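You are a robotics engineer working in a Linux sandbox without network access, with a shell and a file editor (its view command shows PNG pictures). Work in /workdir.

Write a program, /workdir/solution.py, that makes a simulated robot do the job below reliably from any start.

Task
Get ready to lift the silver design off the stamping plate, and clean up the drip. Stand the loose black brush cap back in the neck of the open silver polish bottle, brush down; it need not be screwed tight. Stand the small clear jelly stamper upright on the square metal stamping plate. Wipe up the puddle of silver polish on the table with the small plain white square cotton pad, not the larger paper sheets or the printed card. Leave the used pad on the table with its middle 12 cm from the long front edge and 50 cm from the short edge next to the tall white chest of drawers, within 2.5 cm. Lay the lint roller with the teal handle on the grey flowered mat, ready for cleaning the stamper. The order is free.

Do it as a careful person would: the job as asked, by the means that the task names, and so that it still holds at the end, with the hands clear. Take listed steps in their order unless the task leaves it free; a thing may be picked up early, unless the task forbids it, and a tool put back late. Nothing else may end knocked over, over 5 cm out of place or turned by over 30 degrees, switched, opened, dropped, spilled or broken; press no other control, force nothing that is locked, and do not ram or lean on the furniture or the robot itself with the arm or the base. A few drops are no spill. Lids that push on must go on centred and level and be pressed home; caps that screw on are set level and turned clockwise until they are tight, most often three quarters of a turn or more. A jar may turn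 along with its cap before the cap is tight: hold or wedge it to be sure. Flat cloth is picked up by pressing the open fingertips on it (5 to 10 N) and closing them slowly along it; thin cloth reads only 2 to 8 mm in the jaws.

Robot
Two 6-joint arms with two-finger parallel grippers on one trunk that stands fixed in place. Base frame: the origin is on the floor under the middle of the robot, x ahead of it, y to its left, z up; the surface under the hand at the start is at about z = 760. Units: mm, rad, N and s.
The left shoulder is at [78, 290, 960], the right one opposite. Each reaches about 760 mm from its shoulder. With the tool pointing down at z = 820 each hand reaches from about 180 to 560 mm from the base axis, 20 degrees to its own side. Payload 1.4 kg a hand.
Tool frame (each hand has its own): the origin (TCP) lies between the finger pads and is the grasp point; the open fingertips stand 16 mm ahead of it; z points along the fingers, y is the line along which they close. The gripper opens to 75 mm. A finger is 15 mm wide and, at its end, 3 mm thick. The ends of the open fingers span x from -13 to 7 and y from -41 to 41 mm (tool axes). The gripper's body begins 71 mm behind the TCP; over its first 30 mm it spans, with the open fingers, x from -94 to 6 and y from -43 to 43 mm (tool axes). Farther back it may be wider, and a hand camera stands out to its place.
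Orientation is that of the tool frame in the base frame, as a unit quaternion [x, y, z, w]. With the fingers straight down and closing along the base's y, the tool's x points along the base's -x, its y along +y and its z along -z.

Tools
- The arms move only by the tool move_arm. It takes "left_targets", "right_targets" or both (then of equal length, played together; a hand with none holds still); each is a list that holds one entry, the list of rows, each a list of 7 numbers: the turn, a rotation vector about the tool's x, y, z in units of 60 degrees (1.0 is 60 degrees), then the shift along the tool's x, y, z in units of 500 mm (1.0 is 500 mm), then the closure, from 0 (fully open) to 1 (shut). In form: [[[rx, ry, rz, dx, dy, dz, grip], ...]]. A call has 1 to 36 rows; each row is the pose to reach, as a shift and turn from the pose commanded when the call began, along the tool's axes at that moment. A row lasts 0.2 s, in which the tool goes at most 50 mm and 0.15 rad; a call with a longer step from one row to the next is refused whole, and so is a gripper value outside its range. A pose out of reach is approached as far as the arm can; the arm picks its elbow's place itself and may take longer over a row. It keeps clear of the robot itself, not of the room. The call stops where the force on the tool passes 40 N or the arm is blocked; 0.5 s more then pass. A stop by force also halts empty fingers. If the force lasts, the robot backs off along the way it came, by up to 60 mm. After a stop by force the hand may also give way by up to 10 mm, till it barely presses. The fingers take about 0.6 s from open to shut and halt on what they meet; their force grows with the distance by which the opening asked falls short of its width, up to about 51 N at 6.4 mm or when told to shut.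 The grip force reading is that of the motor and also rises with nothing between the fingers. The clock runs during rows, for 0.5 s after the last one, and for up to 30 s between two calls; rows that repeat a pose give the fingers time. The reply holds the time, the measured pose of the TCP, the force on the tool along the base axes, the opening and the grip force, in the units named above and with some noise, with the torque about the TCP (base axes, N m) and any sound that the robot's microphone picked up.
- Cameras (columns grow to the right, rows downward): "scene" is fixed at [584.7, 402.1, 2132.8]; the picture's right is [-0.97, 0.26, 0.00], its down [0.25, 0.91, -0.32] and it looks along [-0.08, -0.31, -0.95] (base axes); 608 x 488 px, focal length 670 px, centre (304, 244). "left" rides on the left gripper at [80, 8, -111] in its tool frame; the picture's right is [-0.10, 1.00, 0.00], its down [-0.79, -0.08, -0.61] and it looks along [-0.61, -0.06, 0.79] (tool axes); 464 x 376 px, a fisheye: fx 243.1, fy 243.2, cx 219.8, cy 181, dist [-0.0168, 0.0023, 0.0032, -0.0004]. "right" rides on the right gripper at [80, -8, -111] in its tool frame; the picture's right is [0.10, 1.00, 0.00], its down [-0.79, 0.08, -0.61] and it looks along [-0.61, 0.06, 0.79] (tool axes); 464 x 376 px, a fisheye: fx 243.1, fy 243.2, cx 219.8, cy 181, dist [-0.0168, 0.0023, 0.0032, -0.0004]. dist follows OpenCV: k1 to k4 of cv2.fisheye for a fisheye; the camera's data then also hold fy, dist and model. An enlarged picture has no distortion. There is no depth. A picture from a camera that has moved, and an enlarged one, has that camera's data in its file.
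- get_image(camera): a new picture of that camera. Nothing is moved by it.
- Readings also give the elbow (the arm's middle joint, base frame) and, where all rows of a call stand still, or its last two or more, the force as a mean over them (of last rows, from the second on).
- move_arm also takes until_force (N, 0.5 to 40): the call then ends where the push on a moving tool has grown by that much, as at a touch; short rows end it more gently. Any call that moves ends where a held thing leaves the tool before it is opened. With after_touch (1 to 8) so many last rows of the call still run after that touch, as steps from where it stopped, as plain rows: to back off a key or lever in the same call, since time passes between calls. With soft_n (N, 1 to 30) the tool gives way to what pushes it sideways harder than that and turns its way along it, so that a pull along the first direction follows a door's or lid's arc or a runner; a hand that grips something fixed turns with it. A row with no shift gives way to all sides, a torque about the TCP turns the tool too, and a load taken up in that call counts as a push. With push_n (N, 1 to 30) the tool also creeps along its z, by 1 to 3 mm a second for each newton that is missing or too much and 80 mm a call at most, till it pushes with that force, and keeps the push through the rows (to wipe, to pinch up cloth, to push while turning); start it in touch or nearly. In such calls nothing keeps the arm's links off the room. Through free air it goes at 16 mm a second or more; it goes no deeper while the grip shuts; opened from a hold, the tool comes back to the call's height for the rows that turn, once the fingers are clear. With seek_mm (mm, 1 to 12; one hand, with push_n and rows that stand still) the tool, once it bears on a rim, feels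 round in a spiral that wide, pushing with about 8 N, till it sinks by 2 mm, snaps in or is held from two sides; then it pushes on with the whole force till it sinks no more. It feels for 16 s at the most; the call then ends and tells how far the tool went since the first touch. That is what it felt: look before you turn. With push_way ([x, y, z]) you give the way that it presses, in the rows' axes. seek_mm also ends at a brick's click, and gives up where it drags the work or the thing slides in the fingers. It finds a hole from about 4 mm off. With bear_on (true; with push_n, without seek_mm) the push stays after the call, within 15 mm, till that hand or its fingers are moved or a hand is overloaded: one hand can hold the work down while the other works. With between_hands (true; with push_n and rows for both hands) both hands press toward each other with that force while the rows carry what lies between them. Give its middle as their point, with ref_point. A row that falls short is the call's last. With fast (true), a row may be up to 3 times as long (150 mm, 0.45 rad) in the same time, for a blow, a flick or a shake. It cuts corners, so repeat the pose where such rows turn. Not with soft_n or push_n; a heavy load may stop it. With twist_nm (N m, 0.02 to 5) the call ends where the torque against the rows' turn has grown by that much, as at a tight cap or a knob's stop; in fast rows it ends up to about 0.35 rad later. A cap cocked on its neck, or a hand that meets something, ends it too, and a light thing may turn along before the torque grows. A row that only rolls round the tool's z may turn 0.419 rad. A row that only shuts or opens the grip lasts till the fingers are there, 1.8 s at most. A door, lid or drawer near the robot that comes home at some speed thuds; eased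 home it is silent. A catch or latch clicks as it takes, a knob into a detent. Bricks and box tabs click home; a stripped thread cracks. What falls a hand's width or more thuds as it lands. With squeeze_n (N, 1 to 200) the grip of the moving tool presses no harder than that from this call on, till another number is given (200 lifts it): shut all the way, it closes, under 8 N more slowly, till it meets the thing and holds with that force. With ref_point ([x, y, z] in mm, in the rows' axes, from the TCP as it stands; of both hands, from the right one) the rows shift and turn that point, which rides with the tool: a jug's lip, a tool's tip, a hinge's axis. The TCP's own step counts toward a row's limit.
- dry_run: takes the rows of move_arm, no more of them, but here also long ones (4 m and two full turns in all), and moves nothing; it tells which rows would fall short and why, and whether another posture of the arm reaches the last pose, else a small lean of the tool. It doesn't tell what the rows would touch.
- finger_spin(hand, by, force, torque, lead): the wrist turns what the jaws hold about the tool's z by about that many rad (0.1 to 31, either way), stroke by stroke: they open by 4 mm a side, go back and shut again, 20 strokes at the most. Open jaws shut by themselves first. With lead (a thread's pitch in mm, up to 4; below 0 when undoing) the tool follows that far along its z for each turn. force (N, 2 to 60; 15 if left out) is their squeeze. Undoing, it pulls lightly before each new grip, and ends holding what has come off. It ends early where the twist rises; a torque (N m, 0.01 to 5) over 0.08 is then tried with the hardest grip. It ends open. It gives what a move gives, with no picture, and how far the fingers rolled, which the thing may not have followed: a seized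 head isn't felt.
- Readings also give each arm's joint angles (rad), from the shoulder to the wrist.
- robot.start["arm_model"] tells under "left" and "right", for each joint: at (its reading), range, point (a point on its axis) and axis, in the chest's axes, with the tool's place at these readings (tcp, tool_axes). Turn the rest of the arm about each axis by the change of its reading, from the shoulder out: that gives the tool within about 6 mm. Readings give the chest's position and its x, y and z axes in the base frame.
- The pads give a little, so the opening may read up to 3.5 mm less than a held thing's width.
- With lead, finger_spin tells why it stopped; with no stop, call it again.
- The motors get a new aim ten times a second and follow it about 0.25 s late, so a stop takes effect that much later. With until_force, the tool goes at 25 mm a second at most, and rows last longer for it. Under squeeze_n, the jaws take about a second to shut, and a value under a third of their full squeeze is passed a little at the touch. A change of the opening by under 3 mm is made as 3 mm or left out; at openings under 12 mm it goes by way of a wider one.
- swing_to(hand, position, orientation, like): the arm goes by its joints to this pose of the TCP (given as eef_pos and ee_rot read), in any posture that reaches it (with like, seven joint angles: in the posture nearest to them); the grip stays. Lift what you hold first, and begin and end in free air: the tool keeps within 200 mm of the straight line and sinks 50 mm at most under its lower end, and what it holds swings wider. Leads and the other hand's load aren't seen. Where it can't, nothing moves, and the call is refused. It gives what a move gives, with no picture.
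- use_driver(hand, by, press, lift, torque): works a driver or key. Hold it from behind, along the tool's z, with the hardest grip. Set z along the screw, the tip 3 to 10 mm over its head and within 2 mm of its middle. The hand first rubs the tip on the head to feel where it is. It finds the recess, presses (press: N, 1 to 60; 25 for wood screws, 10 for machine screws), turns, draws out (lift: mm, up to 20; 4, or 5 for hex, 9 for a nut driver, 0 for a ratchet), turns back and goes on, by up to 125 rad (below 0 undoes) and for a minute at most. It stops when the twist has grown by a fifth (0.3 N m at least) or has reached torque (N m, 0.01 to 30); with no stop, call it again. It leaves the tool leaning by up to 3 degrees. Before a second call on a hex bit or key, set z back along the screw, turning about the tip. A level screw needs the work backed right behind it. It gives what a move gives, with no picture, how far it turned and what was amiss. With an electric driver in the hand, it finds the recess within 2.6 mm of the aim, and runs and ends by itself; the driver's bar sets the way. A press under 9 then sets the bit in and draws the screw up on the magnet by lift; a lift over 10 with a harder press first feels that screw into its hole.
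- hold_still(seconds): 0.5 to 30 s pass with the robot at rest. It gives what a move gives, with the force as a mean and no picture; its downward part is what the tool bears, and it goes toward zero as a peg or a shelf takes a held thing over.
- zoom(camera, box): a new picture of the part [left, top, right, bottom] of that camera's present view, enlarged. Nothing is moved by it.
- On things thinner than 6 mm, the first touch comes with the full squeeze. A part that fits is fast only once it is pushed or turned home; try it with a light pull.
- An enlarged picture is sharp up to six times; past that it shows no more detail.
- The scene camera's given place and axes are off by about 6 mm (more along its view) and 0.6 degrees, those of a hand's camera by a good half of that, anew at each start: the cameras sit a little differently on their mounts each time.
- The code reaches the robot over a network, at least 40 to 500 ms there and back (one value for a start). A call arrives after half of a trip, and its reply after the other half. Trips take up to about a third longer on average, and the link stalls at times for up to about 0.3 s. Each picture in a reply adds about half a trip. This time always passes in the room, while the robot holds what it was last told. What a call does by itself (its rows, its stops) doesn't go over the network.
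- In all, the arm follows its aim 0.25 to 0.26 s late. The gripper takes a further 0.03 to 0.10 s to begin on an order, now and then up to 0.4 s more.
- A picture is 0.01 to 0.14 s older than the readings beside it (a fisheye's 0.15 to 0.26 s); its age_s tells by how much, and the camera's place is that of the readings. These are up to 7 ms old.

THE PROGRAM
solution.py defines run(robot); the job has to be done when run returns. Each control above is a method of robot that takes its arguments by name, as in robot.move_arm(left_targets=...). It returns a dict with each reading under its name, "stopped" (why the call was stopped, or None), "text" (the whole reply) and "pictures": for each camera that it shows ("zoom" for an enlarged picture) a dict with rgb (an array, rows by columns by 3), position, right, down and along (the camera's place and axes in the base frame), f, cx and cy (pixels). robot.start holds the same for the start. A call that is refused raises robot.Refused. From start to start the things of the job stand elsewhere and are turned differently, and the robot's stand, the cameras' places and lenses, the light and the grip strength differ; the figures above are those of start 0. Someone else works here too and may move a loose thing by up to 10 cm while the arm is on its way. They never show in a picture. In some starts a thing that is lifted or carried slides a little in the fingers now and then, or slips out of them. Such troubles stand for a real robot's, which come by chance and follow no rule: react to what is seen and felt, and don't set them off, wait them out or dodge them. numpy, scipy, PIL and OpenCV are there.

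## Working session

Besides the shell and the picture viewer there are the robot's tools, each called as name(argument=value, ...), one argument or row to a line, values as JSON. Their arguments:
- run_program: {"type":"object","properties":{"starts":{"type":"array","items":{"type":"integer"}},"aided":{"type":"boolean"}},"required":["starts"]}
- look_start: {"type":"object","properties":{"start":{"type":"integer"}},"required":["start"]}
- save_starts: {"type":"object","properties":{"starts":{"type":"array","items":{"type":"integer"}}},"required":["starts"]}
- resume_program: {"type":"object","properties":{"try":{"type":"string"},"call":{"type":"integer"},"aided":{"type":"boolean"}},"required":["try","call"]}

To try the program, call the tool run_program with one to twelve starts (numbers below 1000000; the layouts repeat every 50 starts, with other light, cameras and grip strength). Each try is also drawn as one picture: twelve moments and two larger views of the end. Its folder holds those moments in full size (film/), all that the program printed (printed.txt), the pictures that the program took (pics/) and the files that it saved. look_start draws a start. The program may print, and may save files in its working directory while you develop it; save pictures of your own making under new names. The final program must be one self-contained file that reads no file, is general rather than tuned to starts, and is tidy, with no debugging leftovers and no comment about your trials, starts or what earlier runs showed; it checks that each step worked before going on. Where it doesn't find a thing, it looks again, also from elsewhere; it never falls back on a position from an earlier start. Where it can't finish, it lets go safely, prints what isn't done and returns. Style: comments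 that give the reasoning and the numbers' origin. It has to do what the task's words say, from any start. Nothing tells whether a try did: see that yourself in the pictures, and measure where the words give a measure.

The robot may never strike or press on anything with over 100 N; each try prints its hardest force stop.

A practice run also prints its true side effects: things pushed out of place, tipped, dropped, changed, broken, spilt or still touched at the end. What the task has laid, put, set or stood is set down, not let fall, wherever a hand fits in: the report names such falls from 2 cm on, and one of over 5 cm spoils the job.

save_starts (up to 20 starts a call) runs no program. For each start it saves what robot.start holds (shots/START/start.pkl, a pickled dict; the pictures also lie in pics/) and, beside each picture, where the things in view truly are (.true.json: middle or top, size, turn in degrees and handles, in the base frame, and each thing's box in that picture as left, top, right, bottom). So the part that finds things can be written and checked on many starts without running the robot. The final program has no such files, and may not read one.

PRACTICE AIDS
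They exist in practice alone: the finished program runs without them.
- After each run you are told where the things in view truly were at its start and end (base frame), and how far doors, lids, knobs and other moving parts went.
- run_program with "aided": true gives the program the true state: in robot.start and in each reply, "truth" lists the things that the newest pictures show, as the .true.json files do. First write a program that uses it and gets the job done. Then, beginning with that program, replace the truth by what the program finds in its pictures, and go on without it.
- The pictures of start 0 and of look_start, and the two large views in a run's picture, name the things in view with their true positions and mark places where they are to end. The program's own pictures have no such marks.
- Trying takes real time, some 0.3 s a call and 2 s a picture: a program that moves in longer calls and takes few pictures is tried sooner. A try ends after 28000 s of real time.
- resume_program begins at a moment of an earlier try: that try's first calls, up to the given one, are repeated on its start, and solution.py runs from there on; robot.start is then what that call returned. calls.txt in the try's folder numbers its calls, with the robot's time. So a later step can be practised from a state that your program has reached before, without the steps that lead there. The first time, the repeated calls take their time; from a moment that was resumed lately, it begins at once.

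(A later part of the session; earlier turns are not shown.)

View /workdir/v/a.png

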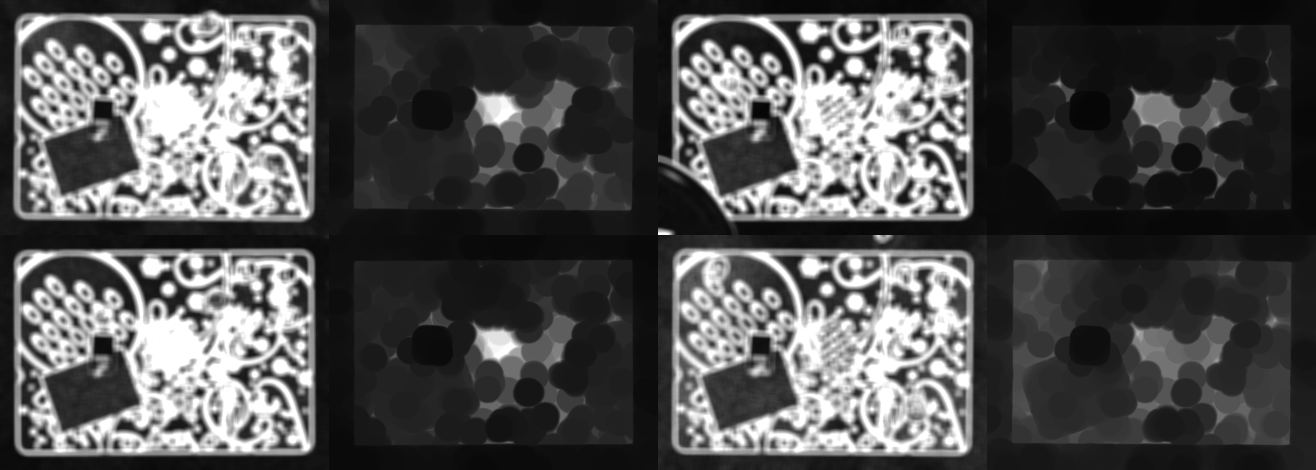

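```bash
cd /workdir && python - <<'EOF'
p='src/b_outline.py';s=open(p).read()
i=s.index('\n\ndef scan(edges');s=s[:i]+'''

def disc(radius):
    return cv2.getStructuringElement(cv2.MORPH_ELLIPSE, (2 * int(radius) + 1,) * 2)


class Plan(Edges):
    """Views from one place as one picture of a level rectangle, as if taken straight from above."""

    def __init__(self, views, centre, half, step):
        self.points, self.step, self.z = grid(centre, half, step), step, centre[2]
        eye = views[0].C
        cy, cx, f = (eye - self.points[0, 0]) / step + [0.5, 0.5, 0]
        super().__init__(View(dict(rgb=mosaic(views, self.points).astype(np.uint8), position=eye, right=[0, 1, 0],
                                   down=[1, 0, 0], along=-UP, f=f, cx=cx, cy=cy)), 1.2)
        shade, skip = np.log(grey(self.view.rgb) + 12), int(4 / step)
        ground = ndimage.percentile_filter(shade[::skip, ::skip], 30, 31)  # of the 12 cm around
        self.relief = shade - cv2.resize(ground, tuple(self.view.size))

    def blurred(self, image, mm):
        return cv2.GaussianBlur(np.float32(image), (0, 0), mm / self.step)

    def overhead(self, image, z):
        """An image of this plan, moved so that what is z high appears straight over its place."""
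        zoom = self.zoom(z)
        warp = np.column_stack([zoom * np.eye(2), (1 - zoom) * self.view.centre])
        return cv2.warpAffine(image, warp, tuple(self.view.size), flags=cv2.INTER_LINEAR | cv2.WARP_INVERSE_MAP)

    def zoom(self, z):
        return (self.view.C[2] - self.z) / (self.view.C[2] - z)

    def scan(self, lines):
        """Scores at every place for an outline that is given round the origin, at about one height."""
        z = np.concatenate(lines)[:, 2].mean()
        ends = [polyline(line[:, 1::-1], 8) * self.zoom(z) / self.step for line in lines]
        t = unit(np.concatenate([np.diff(e, axis=0) for e in ends]) + 1e-9)
        uv = np.round(np.concatenate([(e[1:] + e[:-1]) / 2 for e in ends])).astype(int)
        half, total = np.abs(uv).max(), 0
        for channel, weight in enumerate((t[:, 1] ** 2 - t[:, 0] ** 2, -2 * t[:, 0] * t[:, 1])):
            kernel = np.zeros((2 * half + 1,) * 2, np.float32)
            np.add.at(kernel, (uv[:, 1] + half, uv[:, 0] + half), weight / len(uv))
            total = total + cv2.filter2D(self.field[..., channel], -1, kernel, borderType=cv2.BORDER_CONSTANT)
        return self.overhead(total, z)
'''
open(p,'w').write(s)
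p='src/a_core.py';s=open(p).read()
i=s.index('def top_view');j=s.index('class SceneCamera');s=s[:i]+s[j:]
open(p,'w').write(s)
p='src/e_things.py';s=open(p).read()
i=s.index('class Shape');j=s.index('CAP_RADIUS, CAP_LENGTH')
s=s[:i]+'''class Shape:
    """A kind of thing, known by its outline. Its place is x, y and, unless it is round, a heading."""

    headings = ()

    def fit(self, view, x, reach, edges=None):
        """The place within reach mm of x that fits a view best, and its score."""
        size = np.linalg.norm(lifted(x, MAT_Z) - view.C) / view.f[0]  # mm a pixel
        scale = np.array([1, 1, 1 / self.radius])[:len(x)]
        coarse = max(0.8, reach / 8)
        for blur, step, halvings in ((max(coarse / size, 1.2), coarse, 0), (1.3, coarse / 2, 2)):
            seen = edges or Edges(view, blur)
            x, score = search(lambda x: seen.score(self.lines(x, view.C)), x,
                              np.minimum(reach, [99, 99, 6 * step][:len(x)]) * scale, step * scale, halvings)
            reach = 2 * step
        return x, score

    def find(self, plan, count=8):
        """The likeliest places in a plan, with their scores, the best first."""
        maps, cue = np.array(self.scans(plan)), self.cue(plan)
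        scores, found = maps.max(0) + cue, []
        for _ in range(count):
            row, column = k = np.unravel_index(scores.argmax(), scores.shape)
            cv2.circle(scores, (int(column), int(row)), int(6 / plan.step), -9.0, -1)
            start = np.append(plan.points[k][:2], self.headings[maps[:, row, column].argmax():][:1])
            x, score = self.fit(plan.view, start, 0.8, plan)
            found.append((x, self.judge(plan, x, score + cue[k])))
        return sorted(found, key=lambda f: -f[1])

    def scans(self, plan):
        return [plan.scan(self.lines(np.array([0, 0, angle]), 1e4 * UP)) for angle in self.headings]

    def cue(self, plan):
        """A map of what speaks against a place apart from its outline; 0 where nothing does."""
        return np.zeros_like(plan.relief)

    def judge(self, plan, x, score):
        return score


class Upright(Shape):
    """A round thing that stands; its rings are (radius, z)."""

    def __init__(self, rings, top):
        self.rings, self.top = rings, top
        self.radius = max(radius for radius, _ in rings)

    def lines(self, x, eye):
        return [arc(lifted(x, z), UP, radius, eye) for radius, z in self.rings]

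    def scans(self, plan):
        return [np.mean([plan.scan([ring]) for ring in self.lines(np.zeros(2), np.array([1.0, 0, 1e4]))], 0)]


class Stamper(Upright):
    def cue(self, plan):
        """Its rings are faint, but its head is milky: nothing in it is as dark as the bare mat."""
        darkest = cv2.erode(plan.blurred(plan.relief, 1.0), disc(10 / plan.step))
        return plan.overhead(np.clip(darkest, 0, 0.2), 812.0) - 0.2


class Square(Shape):
    headings = np.radians(np.arange(0, 90, 3.0))

    def __init__(self, side, z):
        self.radius, self.z = side / 2, z

    def lines(self, x, eye):
        out = [heading(x[..., 2] + k * np.pi / 2)[..., None, :] * self.radius for k in range(5)]
        middle = lifted(x, self.z)[..., None, :]
        return [middle + out[k] + np.linspace(-0.9, 0.9, 21)[:, None] * out[k + 1] for k in range(4)]


class Plate(Square):
    def cue(self, plan):
        """A sheet's corner has two of its sides, but is plain; the plate is etched all over."""
        detail = np.abs(plan.blurred(plan.relief, 0.4) - plan.blurred(plan.relief, 1.0))
        busy = np.minimum(plan.blurred(np.minimum(detail, 0.04), 3) / 0.02, 1)
        return 0.8 * (plan.blurred(busy, 12) - 1)


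'''+s[j:]
i=s.index('    def scans(self, edges):\n        top = edges.view\n        light');j=s.index('class Roller')
s=s[:i]+'''    def cue(self, plan):
        dark = plan.blurred(plan.relief < -0.35, 4)
        return plan.overhead(np.minimum(dark, 0.6), self.z) - 0.6

    def judge(self, plan, x, score):
        along = plan.along(grid(lifted(x, self.z + 3), (13, 6), 1.0, x[2]).transpose(1, 0, 2))
        return score + 2 * np.minimum(along, 0).mean()  # edges across it speak against it


'''+s[j:]
s=s.replace("def find(self, top):","def find(self, plan, count=8):").replace("cv2.GaussianBlur(top.rgb, (0, 0), 1)","cv2.GaussianBlur(plan.view.rgb, (0, 0), 1)").replace("overhead(top, np.uint8","plan.overhead(np.uint8").replace("3 / top.step","3 / plan.step").replace("top.points[labels","plan.points[labels").replace("self.fit(top, np.append","self.fit(plan.view, np.append")
s=s.replace("Square(60, MAT_Z + 1)","Plate(59.4, MAT_Z + 1)")
open(p,'w').write(s)
EOF
cat > t14.py <<'EOF'
from data import *
def rep(name,F,p,c,r=8):
    good=[f for f in F if np.linalg.norm(f[0][:2]-p[:2])<r];bad=[f for f in F if np.linalg.norm(f[0][:2]-p[:2])>=r]
    return f' | {name} '+(f'{good[0][1]:.2f} {np.linalg.norm(good[0][0][:2]-p[:2]):.1f}' if good else 'MISS')+(f' bad {bad[0][1]:.2f} {(bad[0][0][:2]-c[:2]).astype(int)}' if bad else '')
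for run in RUNS:
    V,c,yaw,T,m,W=load(run)
    t=time.time();E=Plan(tag(V,'mat'),c,MAT_HALF+25,.4)
    line=run[9:]
    b=BOTTLE.find(E,1)[0][0];N=[f[0] for f in NAIL_STAND.find(E,3)]
    F=[f for f in STAMPER.find(E,16) if min(np.linalg.norm(f[0]-o) for o in N+[b])>22]
    line+=rep('st',F,W(T['jelly stamper']['centre']),c,12)
    line+=rep('pl',PLATE.find(E,8),W(m+[-9,12,0]),c,20)+rep('cap',CAP.find(E,10),W(m+[-7,-15,0]-14.5*heading(.44)),c)
    print(line+(f' {time.time()-t:.0f}s' if run==RUNS[0] else ''))
EOF
python t14.py
```

```text
0 | st 0.41 0.2 bad 0.17 [-11 -75] | pl 0.93 0.5 bad 0.38 [-21  28] | cap 0.43 0.8 bad 0.28 [-34  12] 7s
2 | st 0.40 1.1 bad 0.15 [-15 -84] | pl 0.99 0.4 bad 0.41 [-21  28] | cap 0.64 0.9 bad 0.36 [-35  10]
3 | st 0.37 0.8 bad 0.17 [-12 -85] | pl 1.00 0.4 | cap 0.50 0.7 bad 0.28 [-11  37]
5 | st 0.40 1.0 bad 0.16 [  -7 -100] | pl 0.92 0.3 bad 0.37 [-111  180] | cap 0.40 1.1 bad 0.30 [-31   6]
7 | st 0.40 0.4 bad 0.19 [-66 -13] | pl 0.85 0.4 bad 0.40 [-111  180] | cap 0.55 0.8 bad 0.29 [ 108 -199]
10 | st 0.32 0.5 bad 0.15 [ -7 -98] | pl 1.04 0.2 | cap 0.49 1.1 bad 0.35 [-33   6]
11 | st 0.37 0.8 bad 0.19 [-63 -12] | pl 0.94 0.4 bad 0.39 [111 180] | cap 0.63 0.7 bad 0.33 [ 107 -197]
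14 | st 0.21 3.7 bad 0.16 [ -8 -91] | pl 1.00 0.3 | cap 0.50 0.9 bad 0.29 [-10  34]
17 | st 0.38 0.6 bad 0.17 [ -8 -97] | pl 0.92 0.3 | cap 0.50 1.1 bad 0.36 [-32   7]
23 | st 0.43 0.7 bad 0.15 [ -1 -91] | pl 1.05 0.3 | cap 0.36 1.1 bad 0.34 [-32   8]
25 | st 0.39 0.5 bad 0.14 [ -9 -91] | pl 0.98 0.2 bad 0.35 [-113  179] | cap 0.51 1.2 bad 0.37 [-32   6]
28 | st 0.35 0.6 bad 0.14 [-26 -82] | pl 0.36 0.5 bad 0.41 [113 179] | cap 0.56 0.7 bad 0.27 [ 108 -200]
8 | st 0.38 0.4 bad 0.15 [-11 -84] | pl 1.01 0.2 | cap 0.51 1.0 bad 0.35 [-33   8]
1 | st 0.48 0.9 bad 0.15 [-11 -78] | pl 0.99 0.3 bad 0.37 [-112  180] | cap 0.47 0.7 bad 0.32 [-34  11]
4 | st 0.29 0.6 bad 0.14 [-11 -92] | pl 0.89 0.2 bad 0.38 [-112  179] | cap 0.41 1.1 bad 0.33 [-33   6]
27 | st 0.36 0.7 bad 0.16 [-61 -12] | pl 0.87 0.5 bad 0.35 [-112  -13] | cap 0.59 1.0 bad 0.29 [-35  11]
```

```bash
cd /workdir && cat > t15.py <<'EOF'
from data import *
ims=[]
for run in RUNS:
    V,c,yaw,T,m,W=load(run)
    p=W(m+[-7,-15,0]-14.5*heading(.44))+[-.3,.8,0]
    E=Plan(tag(V,'mat'),p+[10,5,0],(42,30),.4);top=E.view
    x,s=CAP.fit(top,np.array([p[0],p[1],.44]),1,E)
    L=CAP.lines(x,top.C);print(run[9:],np.array([E.score([l]) for l in L]))
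    if len(ims)<4: ims.append(draw(top,L,cv2.resize(bright(top.rgb),None,fx=2,fy=2,interpolation=cv2.INTER_CUBIC)))
save('v/a.png',tile(ims,4))
EOF
python t15.py
```

```text
0 [0.93 0.11 0.06 0.26 0.79 0.39]
2 [0.79 0.89 0.21 0.27 0.94 0.61]
3 [0.99 0.1  0.26 0.33 0.96 0.42]
5 [0.34 0.27 0.27 0.1  0.87 0.96]
7 [1.05 0.53 0.23 0.58 0.88 0.14]
10 [0.44 0.61 0.42 0.09 0.6  0.76]
11 [1.01 0.31 0.34 0.76 0.45 0.34]
14 [0.43 0.55 0.36 0.16 0.79 0.9 ]
17 [0.45 0.63 0.44 0.11 0.59 0.82]
23 [0.52 0.26 0.08 0.12 0.33 1.05]
25 [0.42 0.59 0.49 0.12 0.65 0.81]
28 [0.99 0.26 0.22 0.82 0.72 0.09]
8 [0.48 0.61 0.39 0.13 0.61 0.82]
1 [0.94 0.11 0.14 0.2  0.94 0.74]
4 [0.33 0.52 0.27 0.1  0.59 0.9 ]
27 [0.97 0.56 0.32 0.44 0.89 0.11]
```

View /workdir/v/a.png

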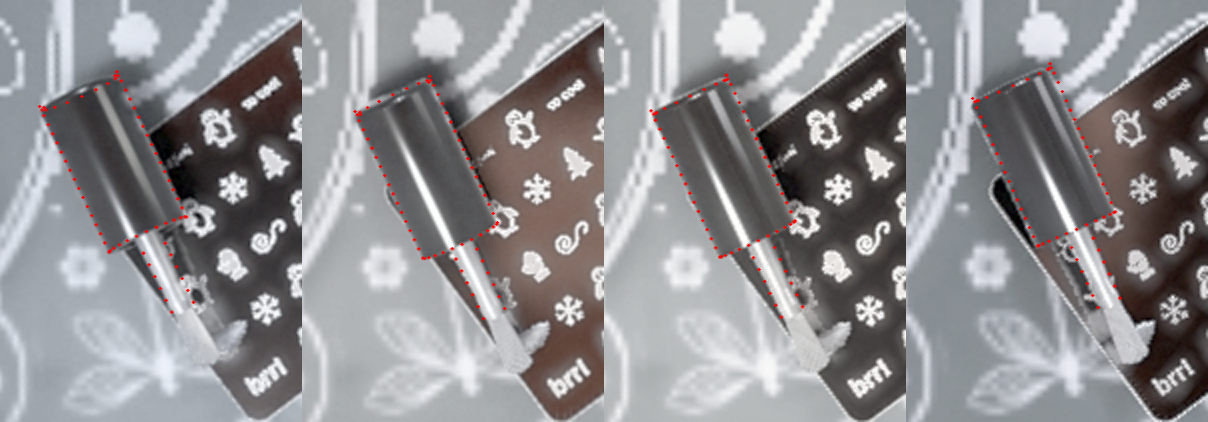

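```bash
cd /workdir && python - <<'EOF'
p='src/e_things.py';s=open(p).read()
s=s.replace("""        return score + 2 * np.minimum(along, 0).mean()  # edges across it speak against it
""","""        return score + along.mean() + 2 * np.minimum(along, 0).mean()  # its shading runs lengthwise
""").replace("mouth + 16 * axis, 2.3, eye, 6)","mouth + 16 * axis, 2.0, eye, 6)")
s=s.replace("""        return plan.overhead(np.clip(darkest, 0, 0.2), 812.0) - 0.2
""","""        haze = darkest - ndimage.minimum_filter(darkest, int(50 / plan.step))
        return plan.overhead(np.clip(np.maximum(haze, darkest), 0, 0.2), 812.0) - 0.2
""")
open(p,'w').write(s)
EOF
sed -i 's/F=\[f for f in STAMPER.find(E,16) if .*/F=[f for f in STAMPER.find(E,16) if np.linalg.norm(f[0]-b)>22 and NAIL_STAND.fit(E.view,f[0],8,E)[1]<max(.5,1.3*f[1])]/' t14.py; python t14.py
cat > t16.py <<'EOF'
from data import *
ims=[]
for run in RUNS[:12]:
    V,c,yaw,T,m,W=load(run)
    P=Plan(tag(V,'wide'),c+[-130,40,-1],(320,500),1.)
    sh=np.log(P.view.rgb.astype(np.float32)+12)
    d=np.linalg.norm(P.blurred(sh,.9)-P.blurred(sh,2.5),axis=2)
    sub=d[60:280,150:560];print(run,np.percentile(sub,[50,90,99]))
    if run in (RUNS[0],RUNS[5],RUNS[8],RUNS[11]): ims.append(cv2.resize(np.uint8(np.clip(d*255/.06,0,255)),None,fx=.6,fy=.6,interpolation=cv2.INTER_AREA))
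save('v/a.png',tile(ims,2))
EOF
python t16.py
```

```text
0 | st 0.41 0.2 bad 0.28 [-107  178] | pl 0.93 0.5 bad 0.38 [-21  28] | cap 0.76 0.8 bad 0.31 [-34  12] 8s
2 | st 0.40 1.1 bad 0.26 [78 -8] | pl 0.99 0.4 bad 0.41 [-21  28] | cap 0.94 0.9 bad 0.40 [-35  10]
3 | st 0.37 0.8 bad 0.22 [80 -4] | pl 1.00 0.4 | cap 0.84 0.8 bad 0.33 [-34  10]
5 | st 0.40 1.0 bad 0.22 [-41 -58] | pl 0.92 0.3 bad 0.37 [-111  180] | cap 0.71 1.2 bad 0.36 [-31   6]
7 | st 0.40 0.4 bad 0.20 [-63 -11] | pl 0.85 0.4 bad 0.40 [-111  180] | cap 0.86 0.8 bad 0.38 [-2 37]
10 | st 0.32 0.5 bad 0.26 [-111  102] | pl 1.04 0.2 | cap 0.80 1.2 bad 0.42 [-33   6]
11 | st 0.37 0.8 bad 0.20 [-63 -12] | pl 0.94 0.4 bad 0.39 [111 180] | cap 0.95 0.7 bad 0.31 [ 131 -102]
14 | st 0.42 0.7 bad 0.24 [-107  103] | pl 1.00 0.3 | cap 0.80 0.9 bad 0.42 [127 195]
17 | st 0.38 0.6 bad 0.27 [-109  104] | pl 0.92 0.3 | cap 0.81 1.2 bad 0.41 [-32   7]
23 | st 0.43 0.7 bad 0.31 [ 94 -40] | pl 1.05 0.3 | cap 0.72 1.0 bad 0.36 [-32   8]
25 | st 0.39 0.5 bad 0.25 [-109  101] | pl 0.98 0.2 bad 0.35 [-113  179] | cap 0.81 1.2 bad 0.42 [-32   6]
28 | st 0.35 0.6 bad 0.23 [-124  113] | pl 0.36 0.5 bad 0.41 [113 179] | cap 0.83 0.7 bad 0.41 [-18 -12]
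8 | st 0.38 0.4 bad 0.32 [-110  107] | pl 1.01 0.2 | cap 0.83 1.1 bad 0.38 [-33   8]
1 | st 0.48 0.9 bad 0.24 [-55 -11] | pl 0.99 0.3 bad 0.37 [-112  180] | cap 0.80 0.8 bad 0.37 [-48 172]
4 | st 0.49 0.6 bad 0.28 [-111  100] | pl 0.89 0.2 bad 0.38 [-112  179] | cap 0.68 1.1 bad 0.41 [-33   6]
27 | st 0.36 0.7 bad 0.22 [-122   37] | pl 0.87 0.5 bad 0.35 [-112  -13] | cap 0.93 0.9 bad 0.36 [-6 -6]
026_start0 [0.   0.01 0.07]
026_start2 [0.   0.01 0.08]
026_start3 [0.   0.01 0.07]
026_start5 [0.   0.01 0.11]
026_start7 [0.   0.01 0.09]
026_start10 [0.   0.02 0.14]
026_start11 [0.   0.01 0.08]
026_start14 [0.   0.01 0.07]
026_start17 [0.01 0.02 0.06]
026_start23 [0.   0.01 0.07]
026_start25 [0.   0.01 0.06]
026_start28 [0.01 0.02 0.19]
```

View /workdir/v/a.png

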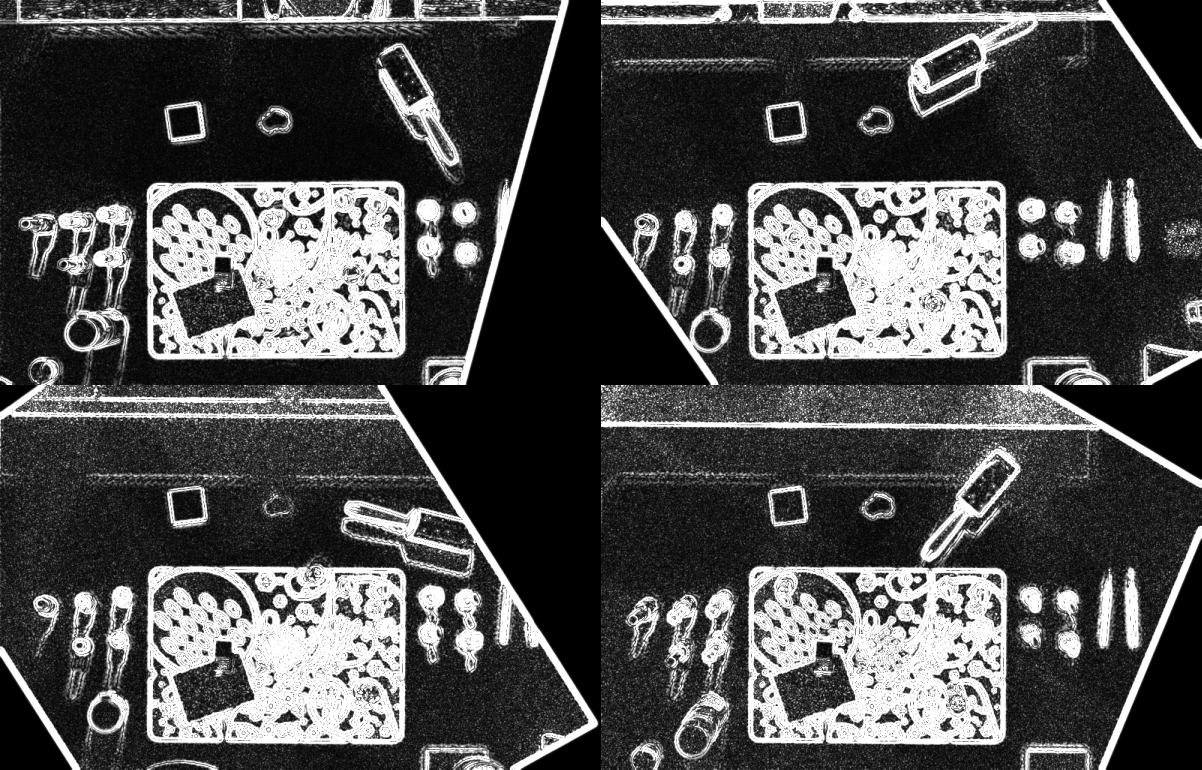

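```bash
cd /workdir && python - <<'EOF'
p='src/e_things.py';s=open(p).read()
s=s.replace("""        haze = darkest - ndimage.minimum_filter(darkest, int(50 / plan.step))
        return plan.overhead(np.clip(np.maximum(haze, darkest), 0, 0.2), 812.0) - 0.2
""","""        return plan.overhead(np.clip(darkest, 0, 0.2), 812.0) - 0.2
""")
open(p,'w').write(s)
p='src/b_outline.py';s=open(p).read()
s=s.replace("def __init__(self, views, centre, half, step):\n        self.points, self.step, self.z = grid(centre, half, step), step, centre[2]","def __init__(self, views, centre, half, step, margin=0.0, yaw=0.0):\n        self.points, self.step, self.z = grid(centre, np.add(half, margin), step, yaw), step, centre[2]")
s=s.replace("        self.points, self.step, self.z = grid(centre, np.add(half, margin), step, yaw), step, centre[2]","        self.points, self.step, self.z = grid(centre, np.add(half, margin), step), step, centre[2]").replace(", margin=0.0, yaw=0.0):",", margin=0.0):")
s=s.replace("""        ground = ndimage.percentile_filter(shade[::skip, ::skip], 30, 31)  # of the 12 cm around
        self.relief = shade - cv2.resize(ground, tuple(self.view.size))
""","""        coarse, rim = shade[::skip, ::skip], int(margin / 4) + 1
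        ground = ndimage.percentile_filter(coarse[rim:-rim, rim:-rim], 30, 31)  # of the 12 cm around
        self.relief = shade - cv2.resize(np.pad(ground, rim, "edge"), tuple(self.view.size))
""")
open(p,'w').write(s)
EOF
sed -i "s/c,MAT_HALF+25,.4)/c,MAT_HALF,.4,25)/" t14.py; python t14.py | cut -c1-45
cat > t16.py <<'EOF'
from data import *
def sharp(P):
    sh=np.log(P.view.rgb.astype(np.float32)+12)
    g=np.array(np.gradient(P.blurred(sh,1.)-P.blurred(sh,5),P.step,axis=(0,1)))
    return np.sqrt((g**2).sum((0,3)))
ims=[]
for run in RUNS:
    V,c,yaw,T,m,W=load(run)
    P=Plan(tag(V,'wide','front'),c+[-260,-20,-1],(60,70),.8)
    d=sharp(P);sh=np.log(P.view.rgb.astype(np.float32)+12);ch=P.blurred(sh[...,2]-sh[...,0],1.5);ch-=np.median(ch)
    ims+=[bright(P.view.rgb,.8),np.uint8(np.clip(d*255/.05,0,255)),np.uint8(np.clip(128+ch*1200,0,255))]
save('v/a.png',cv2.resize(tile(ims,12),None,fx=.66,fy=.66,interpolation=cv2.INTER_AREA))
EOF
python t16.py
```

```text
0 | st 0.41 0.2 bad 0.17 [-11 -75] | pl 0.93 
2 | st 0.40 1.1 bad 0.19 [-109  160] | pl 0.9
3 | st 0.37 0.8 bad 0.17 [-12 -85] | pl 1.00 
5 | st 0.40 1.0 bad 0.18 [-97 153] | pl 0.92 
7 | st 0.40 0.4 bad 0.19 [-66 -13] | pl 0.85 
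10 | st 0.32 0.5 bad 0.23 [-107  154] | pl 1.
11 | st 0.37 0.8 bad 0.19 [-63 -12] | pl 0.94
14 | st 0.42 0.7 bad 0.20 [-99 152] | pl 1.00
17 | st 0.38 0.6 bad 0.20 [-105  156] | pl 0.
23 | st 0.43 0.7 bad 0.18 [-104  157] | pl 1.
25 | st 0.39 0.5 bad 0.21 [-105  154] | pl 0.
28 | st 0.35 0.6 bad 0.22 [-116  164] | pl 0.
8 | st 0.38 0.4 bad 0.17 [-110  107] | pl 1.0
1 | st 0.48 0.9 bad 0.15 [-11 -78] | pl 0.99 
4 | st 0.49 0.6 bad 0.24 [-107  154] | pl 0.8
27 | st 0.36 0.7 bad 0.16 [-61 -12] | pl 0.87
```

View /workdir/v/a.png

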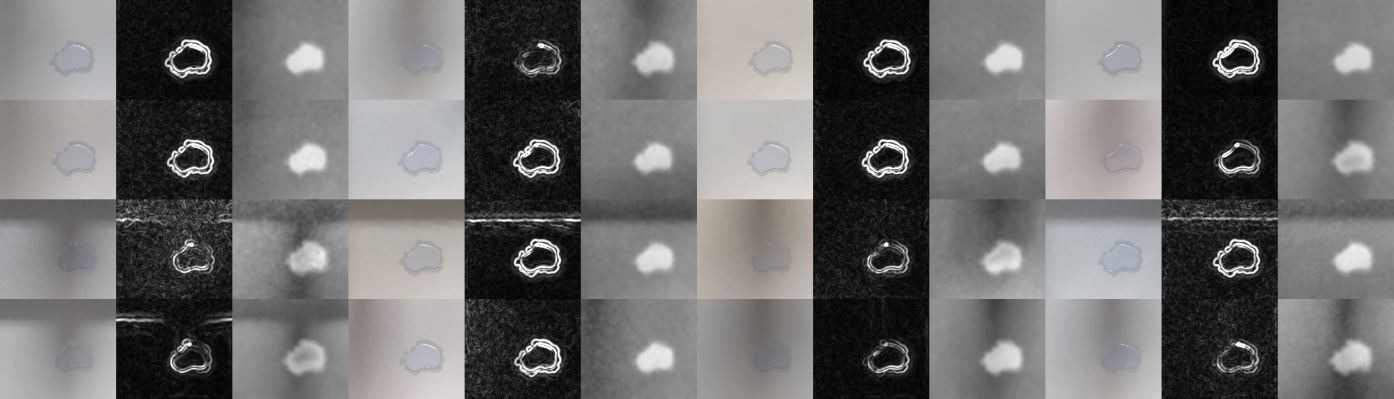

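```bash
cd /workdir && cat > t17.py <<'EOF'
from data import *
def table_edge(view, start, out, reach, half):
    side = np.cross(UP, out)
    offsets = np.arange(-half, half+1, 3.0)
    rays = start + offsets[:, None, None] * side + np.arange(reach)[None, :, None] * out
    shade = ndimage.gaussian_filter1d(np.log(view.sample(rays) + 12.0), 0.7, axis=0)
    sharp, soft = (ndimage.gaussian_filter1d(shade, blur, axis=1, order=1) for blur in (2, 8))
    step = np.linalg.norm(sharp - soft, axis=2)
    first = (step > 0.025).argmax(1)
    k = np.where(np.abs(np.arange(reach) - first[:, None] - 6) <= 8, step, 0).argmax(1)
    fit = least_squares(lambda v: v[0] + v[1] * offsets - k, [np.median(k), 0], loss="cauchy", f_scale=2,x_scale=[1,.01])
    return start+fit.x[0]*out, np.degrees(fit.x[1]), (np.abs(fit.fun)<3).mean()
for run in RUNS[:12]:
    V,c,yaw,T,m,W=load(run);line=run[9:]+f' yaw {np.degrees(yaw):.1f}'
    for v in tag(V,'edge')[1:]:
        corner=W(m+[-418,-750,-1])
        a,ta,ga=table_edge(v,np.array([330,-560,760.]),np.array([-1.,0,0]),300,60)
        b,tb,gb=table_edge(v,np.array([265,-500,760.]),np.array([0,-1.,0]),350,30)
        e=lambda p:(p-corner)@turn(2,yaw)
        line+=f' | front {e(a)[0]:.1f} {ta:.1f} {ga:.2f} short {e(b)[1]:.1f} {tb:.1f} {gb:.2f}'
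    print(line)
EOF
python t17.py
```

```text
0 yaw 0.4 | front -6.9 -0.5 1.00 short 4.1 -1.8 0.67
2 yaw 0.1 | front -9.1 -0.2 1.00 short 2.7 -1.4 0.52
3 yaw -0.1 | front -3.5 -0.3 1.00 short -1.9 -0.8 1.00
5 yaw -0.3 | front -3.8 -0.1 1.00 short -2.3 -1.0 1.00
7 yaw -0.3 | front -9.8 0.6 1.00 short -0.8 -0.8 0.57
10 yaw 0.4 | front -13.4 0.0 1.00 short 1.2 -2.3 1.00
11 yaw 0.4 | front -9.4 -0.4 1.00 short 0.2 0.3 1.00
14 yaw -0.6 | front -7.4 0.4 1.00 short 7.0 -0.3 0.57
17 yaw -0.5 | front -6.2 0.2 0.78 short 1.9 1.8 1.00
23 yaw 0.2 | front -13.6 -0.1 0.80 short -3.5 -6.3 1.00
25 yaw 0.2 | front -5.4 -0.0 1.00 short 11.1 -1.7 0.57
28 yaw -0.4 | front -13.8 0.3 0.76 short 0.3 -1.4 1.00
```

```bash
cd /workdir && cat >> t17.py <<'EOF'
print()
ims=[]
for run in RUNS[:12]:
    V,c,yaw,T,m,W=load(run);line=run[9:]+f' yaw {np.degrees(yaw):.1f}'
    for v in tag(V,'padfull'):
        corner=W(m+[-418,-750,-1])
        a,ta,ga=table_edge(v,W(m+[-295,-250,-1]),np.array([-1.,0,0]),200,60)
        e=lambda p:(p-corner)@turn(2,yaw)
        line+=f' | front {e(a)[0]:.1f} {ta:.1f} {ga:.2f}'
    if len(ims)<6 and m[0]<600: ims.append(bright(Plan(tag(V,'padfull')[:1],W(m+[-360,-250,-1]),(120,110),1).view.rgb))
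    print(line)
save('v/a.png',tile(ims,6))
EOF
python t17.py | tail -12
```

```text
0 yaw 0.4 | front 15.7 -1.4 0.51 | front 2.3 -0.3 0.63
2 yaw 0.1 | front 1.7 0.1 0.66 | front 1.2 1.6 0.54
3 yaw -0.1 | front 14.8 -0.0 0.51 | front 1.3 1.1 0.76
5 yaw -0.3 | front 69.3 -1.0 0.93 | front 68.6 0.3 0.98
7 yaw -0.3 | front 1.5 0.7 0.68 | front 1.9 0.5 0.54
10 yaw 0.4 | front 69.0 -0.2 1.00 | front 68.6 -0.7 1.00
11 yaw 0.4 | front 0.9 -0.6 0.51 | front 69.0 -0.4 0.90
14 yaw -0.6 | front 1.9 1.7 0.68 | front 1.7 1.6 0.59
17 yaw -0.5 | front 120.9 0.1 0.54 | front 120.8 -0.1 0.73
23 yaw 0.2 | front 120.9 0.2 0.59 | front 120.8 -0.1 1.00
25 yaw 0.2 | front 70.1 -1.7 0.59 | front 68.7 -0.3 0.78
28 yaw -0.4 | front 120.8 0.1 0.51 | front 120.9 -0.0 0.93
```

View /workdir/v/a.png

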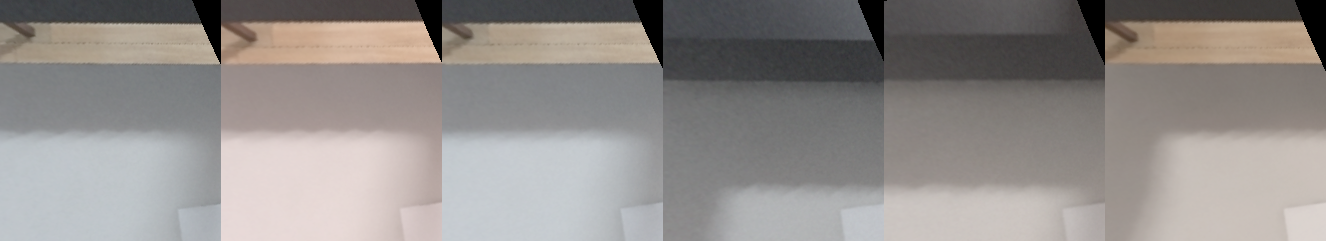

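```bash
cd /workdir && cat > t17.py <<'EOF'
from data import *
def table_edge(view, start, out, reach, half):
    side = np.cross(UP, out)
    offsets = np.arange(-half, half+1, 3.0)
    rays = start + offsets[:, None, None] * side + np.arange(reach)[None, :, None] * out
    shade = np.log(view.sample(rays) + 12.0)
    warmth = ndimage.gaussian_filter(shade[...,0]-shade[...,2],(0.7,3),order=(0,1))
    k,rise=peak(warmth)
    first = (warmth > 0.012).argmax(1)
    k,rise = peak(np.where(np.abs(np.arange(reach) - first[:, None] - 5) <= 8, warmth, 0))
    fit = least_squares(lambda v: v[0] + v[1] * offsets - k, [np.median(k), 0], loss="cauchy", f_scale=2,x_scale=[1,.01])
    return start+fit.x[0]*out, np.degrees(fit.x[1]), (np.abs(fit.fun)<3).mean(),np.median(rise)
for run in RUNS[:12]:
    V,c,yaw,T,m,W=load(run);line=run[9:]
    for v in tag(V,'edge'):
        corner=W(m+[-418,-750,-1])
        a,ta,ga,r=table_edge(v,np.array([330,-560,760.]),np.array([-1.,0,0]),300,60)
        b,tb,gb,r2=table_edge(v,np.array([a[0]+30,-500,760.]),np.array([0,-1.,0]),350,21)
        e=lambda p:(p-corner)@turn(2,yaw)
        line+=f' | front {e(a)[0]:5.1f} {ta-np.degrees(yaw):4.1f} {ga:.2f} {r:.3f} short {e(b)[1]:5.1f} {gb:.2f} {r2:.3f}'
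    print(line)
EOF
python t17.py
```

```text
0 | front -18.7 -1.4 1.00 0.052 short   6.9 0.93 0.033 | front  -7.2 -0.8 1.00 0.034 short 196.3 0.33 0.000
2 | front -23.2 -0.1 1.00 0.039 short   3.8 1.00 0.031 | front  -9.3 -0.1 1.00 0.034 short 245.7 0.60 0.000
3 | front -15.0 -0.3 1.00 0.047 short   0.6 1.00 0.035 | front  -3.7  0.1 1.00 0.035 short  -2.3 1.00 0.030
5 | front -10.3  0.2 1.00 0.037 short  -1.5 1.00 0.033 | front  -4.3  0.1 1.00 0.035 short  -3.2 1.00 0.031
7 | front -21.6 -0.1 1.00 0.049 short  -1.4 1.00 0.028 | front -10.4  0.4 1.00 0.032 short 193.5 0.60 0.001
10 | front -18.3 -1.5 1.00 0.047 short   3.9 1.00 0.034 | front -13.4 -0.8 0.88 0.037 short  -0.8 1.00 0.034
11 | front -15.4 -1.5 1.00 0.033 short   1.7 1.00 0.034 | front  -9.7 -1.3 1.00 0.036 short  -0.5 1.00 0.031
14 | front -19.9  1.1 1.00 0.043 short   6.8 1.00 0.032 | front  -7.8  1.1 1.00 0.035 short 236.2 0.53 0.001
17 | front  -8.9  0.9 1.00 0.033 short 242.4 0.67 0.001 | front  -6.9  1.1 1.00 0.038 short 230.1 0.27 0.002
23 | front -15.1 -0.6 1.00 0.033 short  -2.3 1.00 0.032 | front -14.0 -0.4 1.00 0.038 short 135.5 0.40 0.001
25 | front -13.2 -1.1 1.00 0.055 short  12.1 0.80 0.033 | front  -5.3 -0.7 1.00 0.038 short   9.5 1.00 0.033
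28 | front -15.1  0.4 1.00 0.034 short   3.1 1.00 0.033 | front -13.9  0.9 1.00 0.036 short 140.8 0.53 0.001
```

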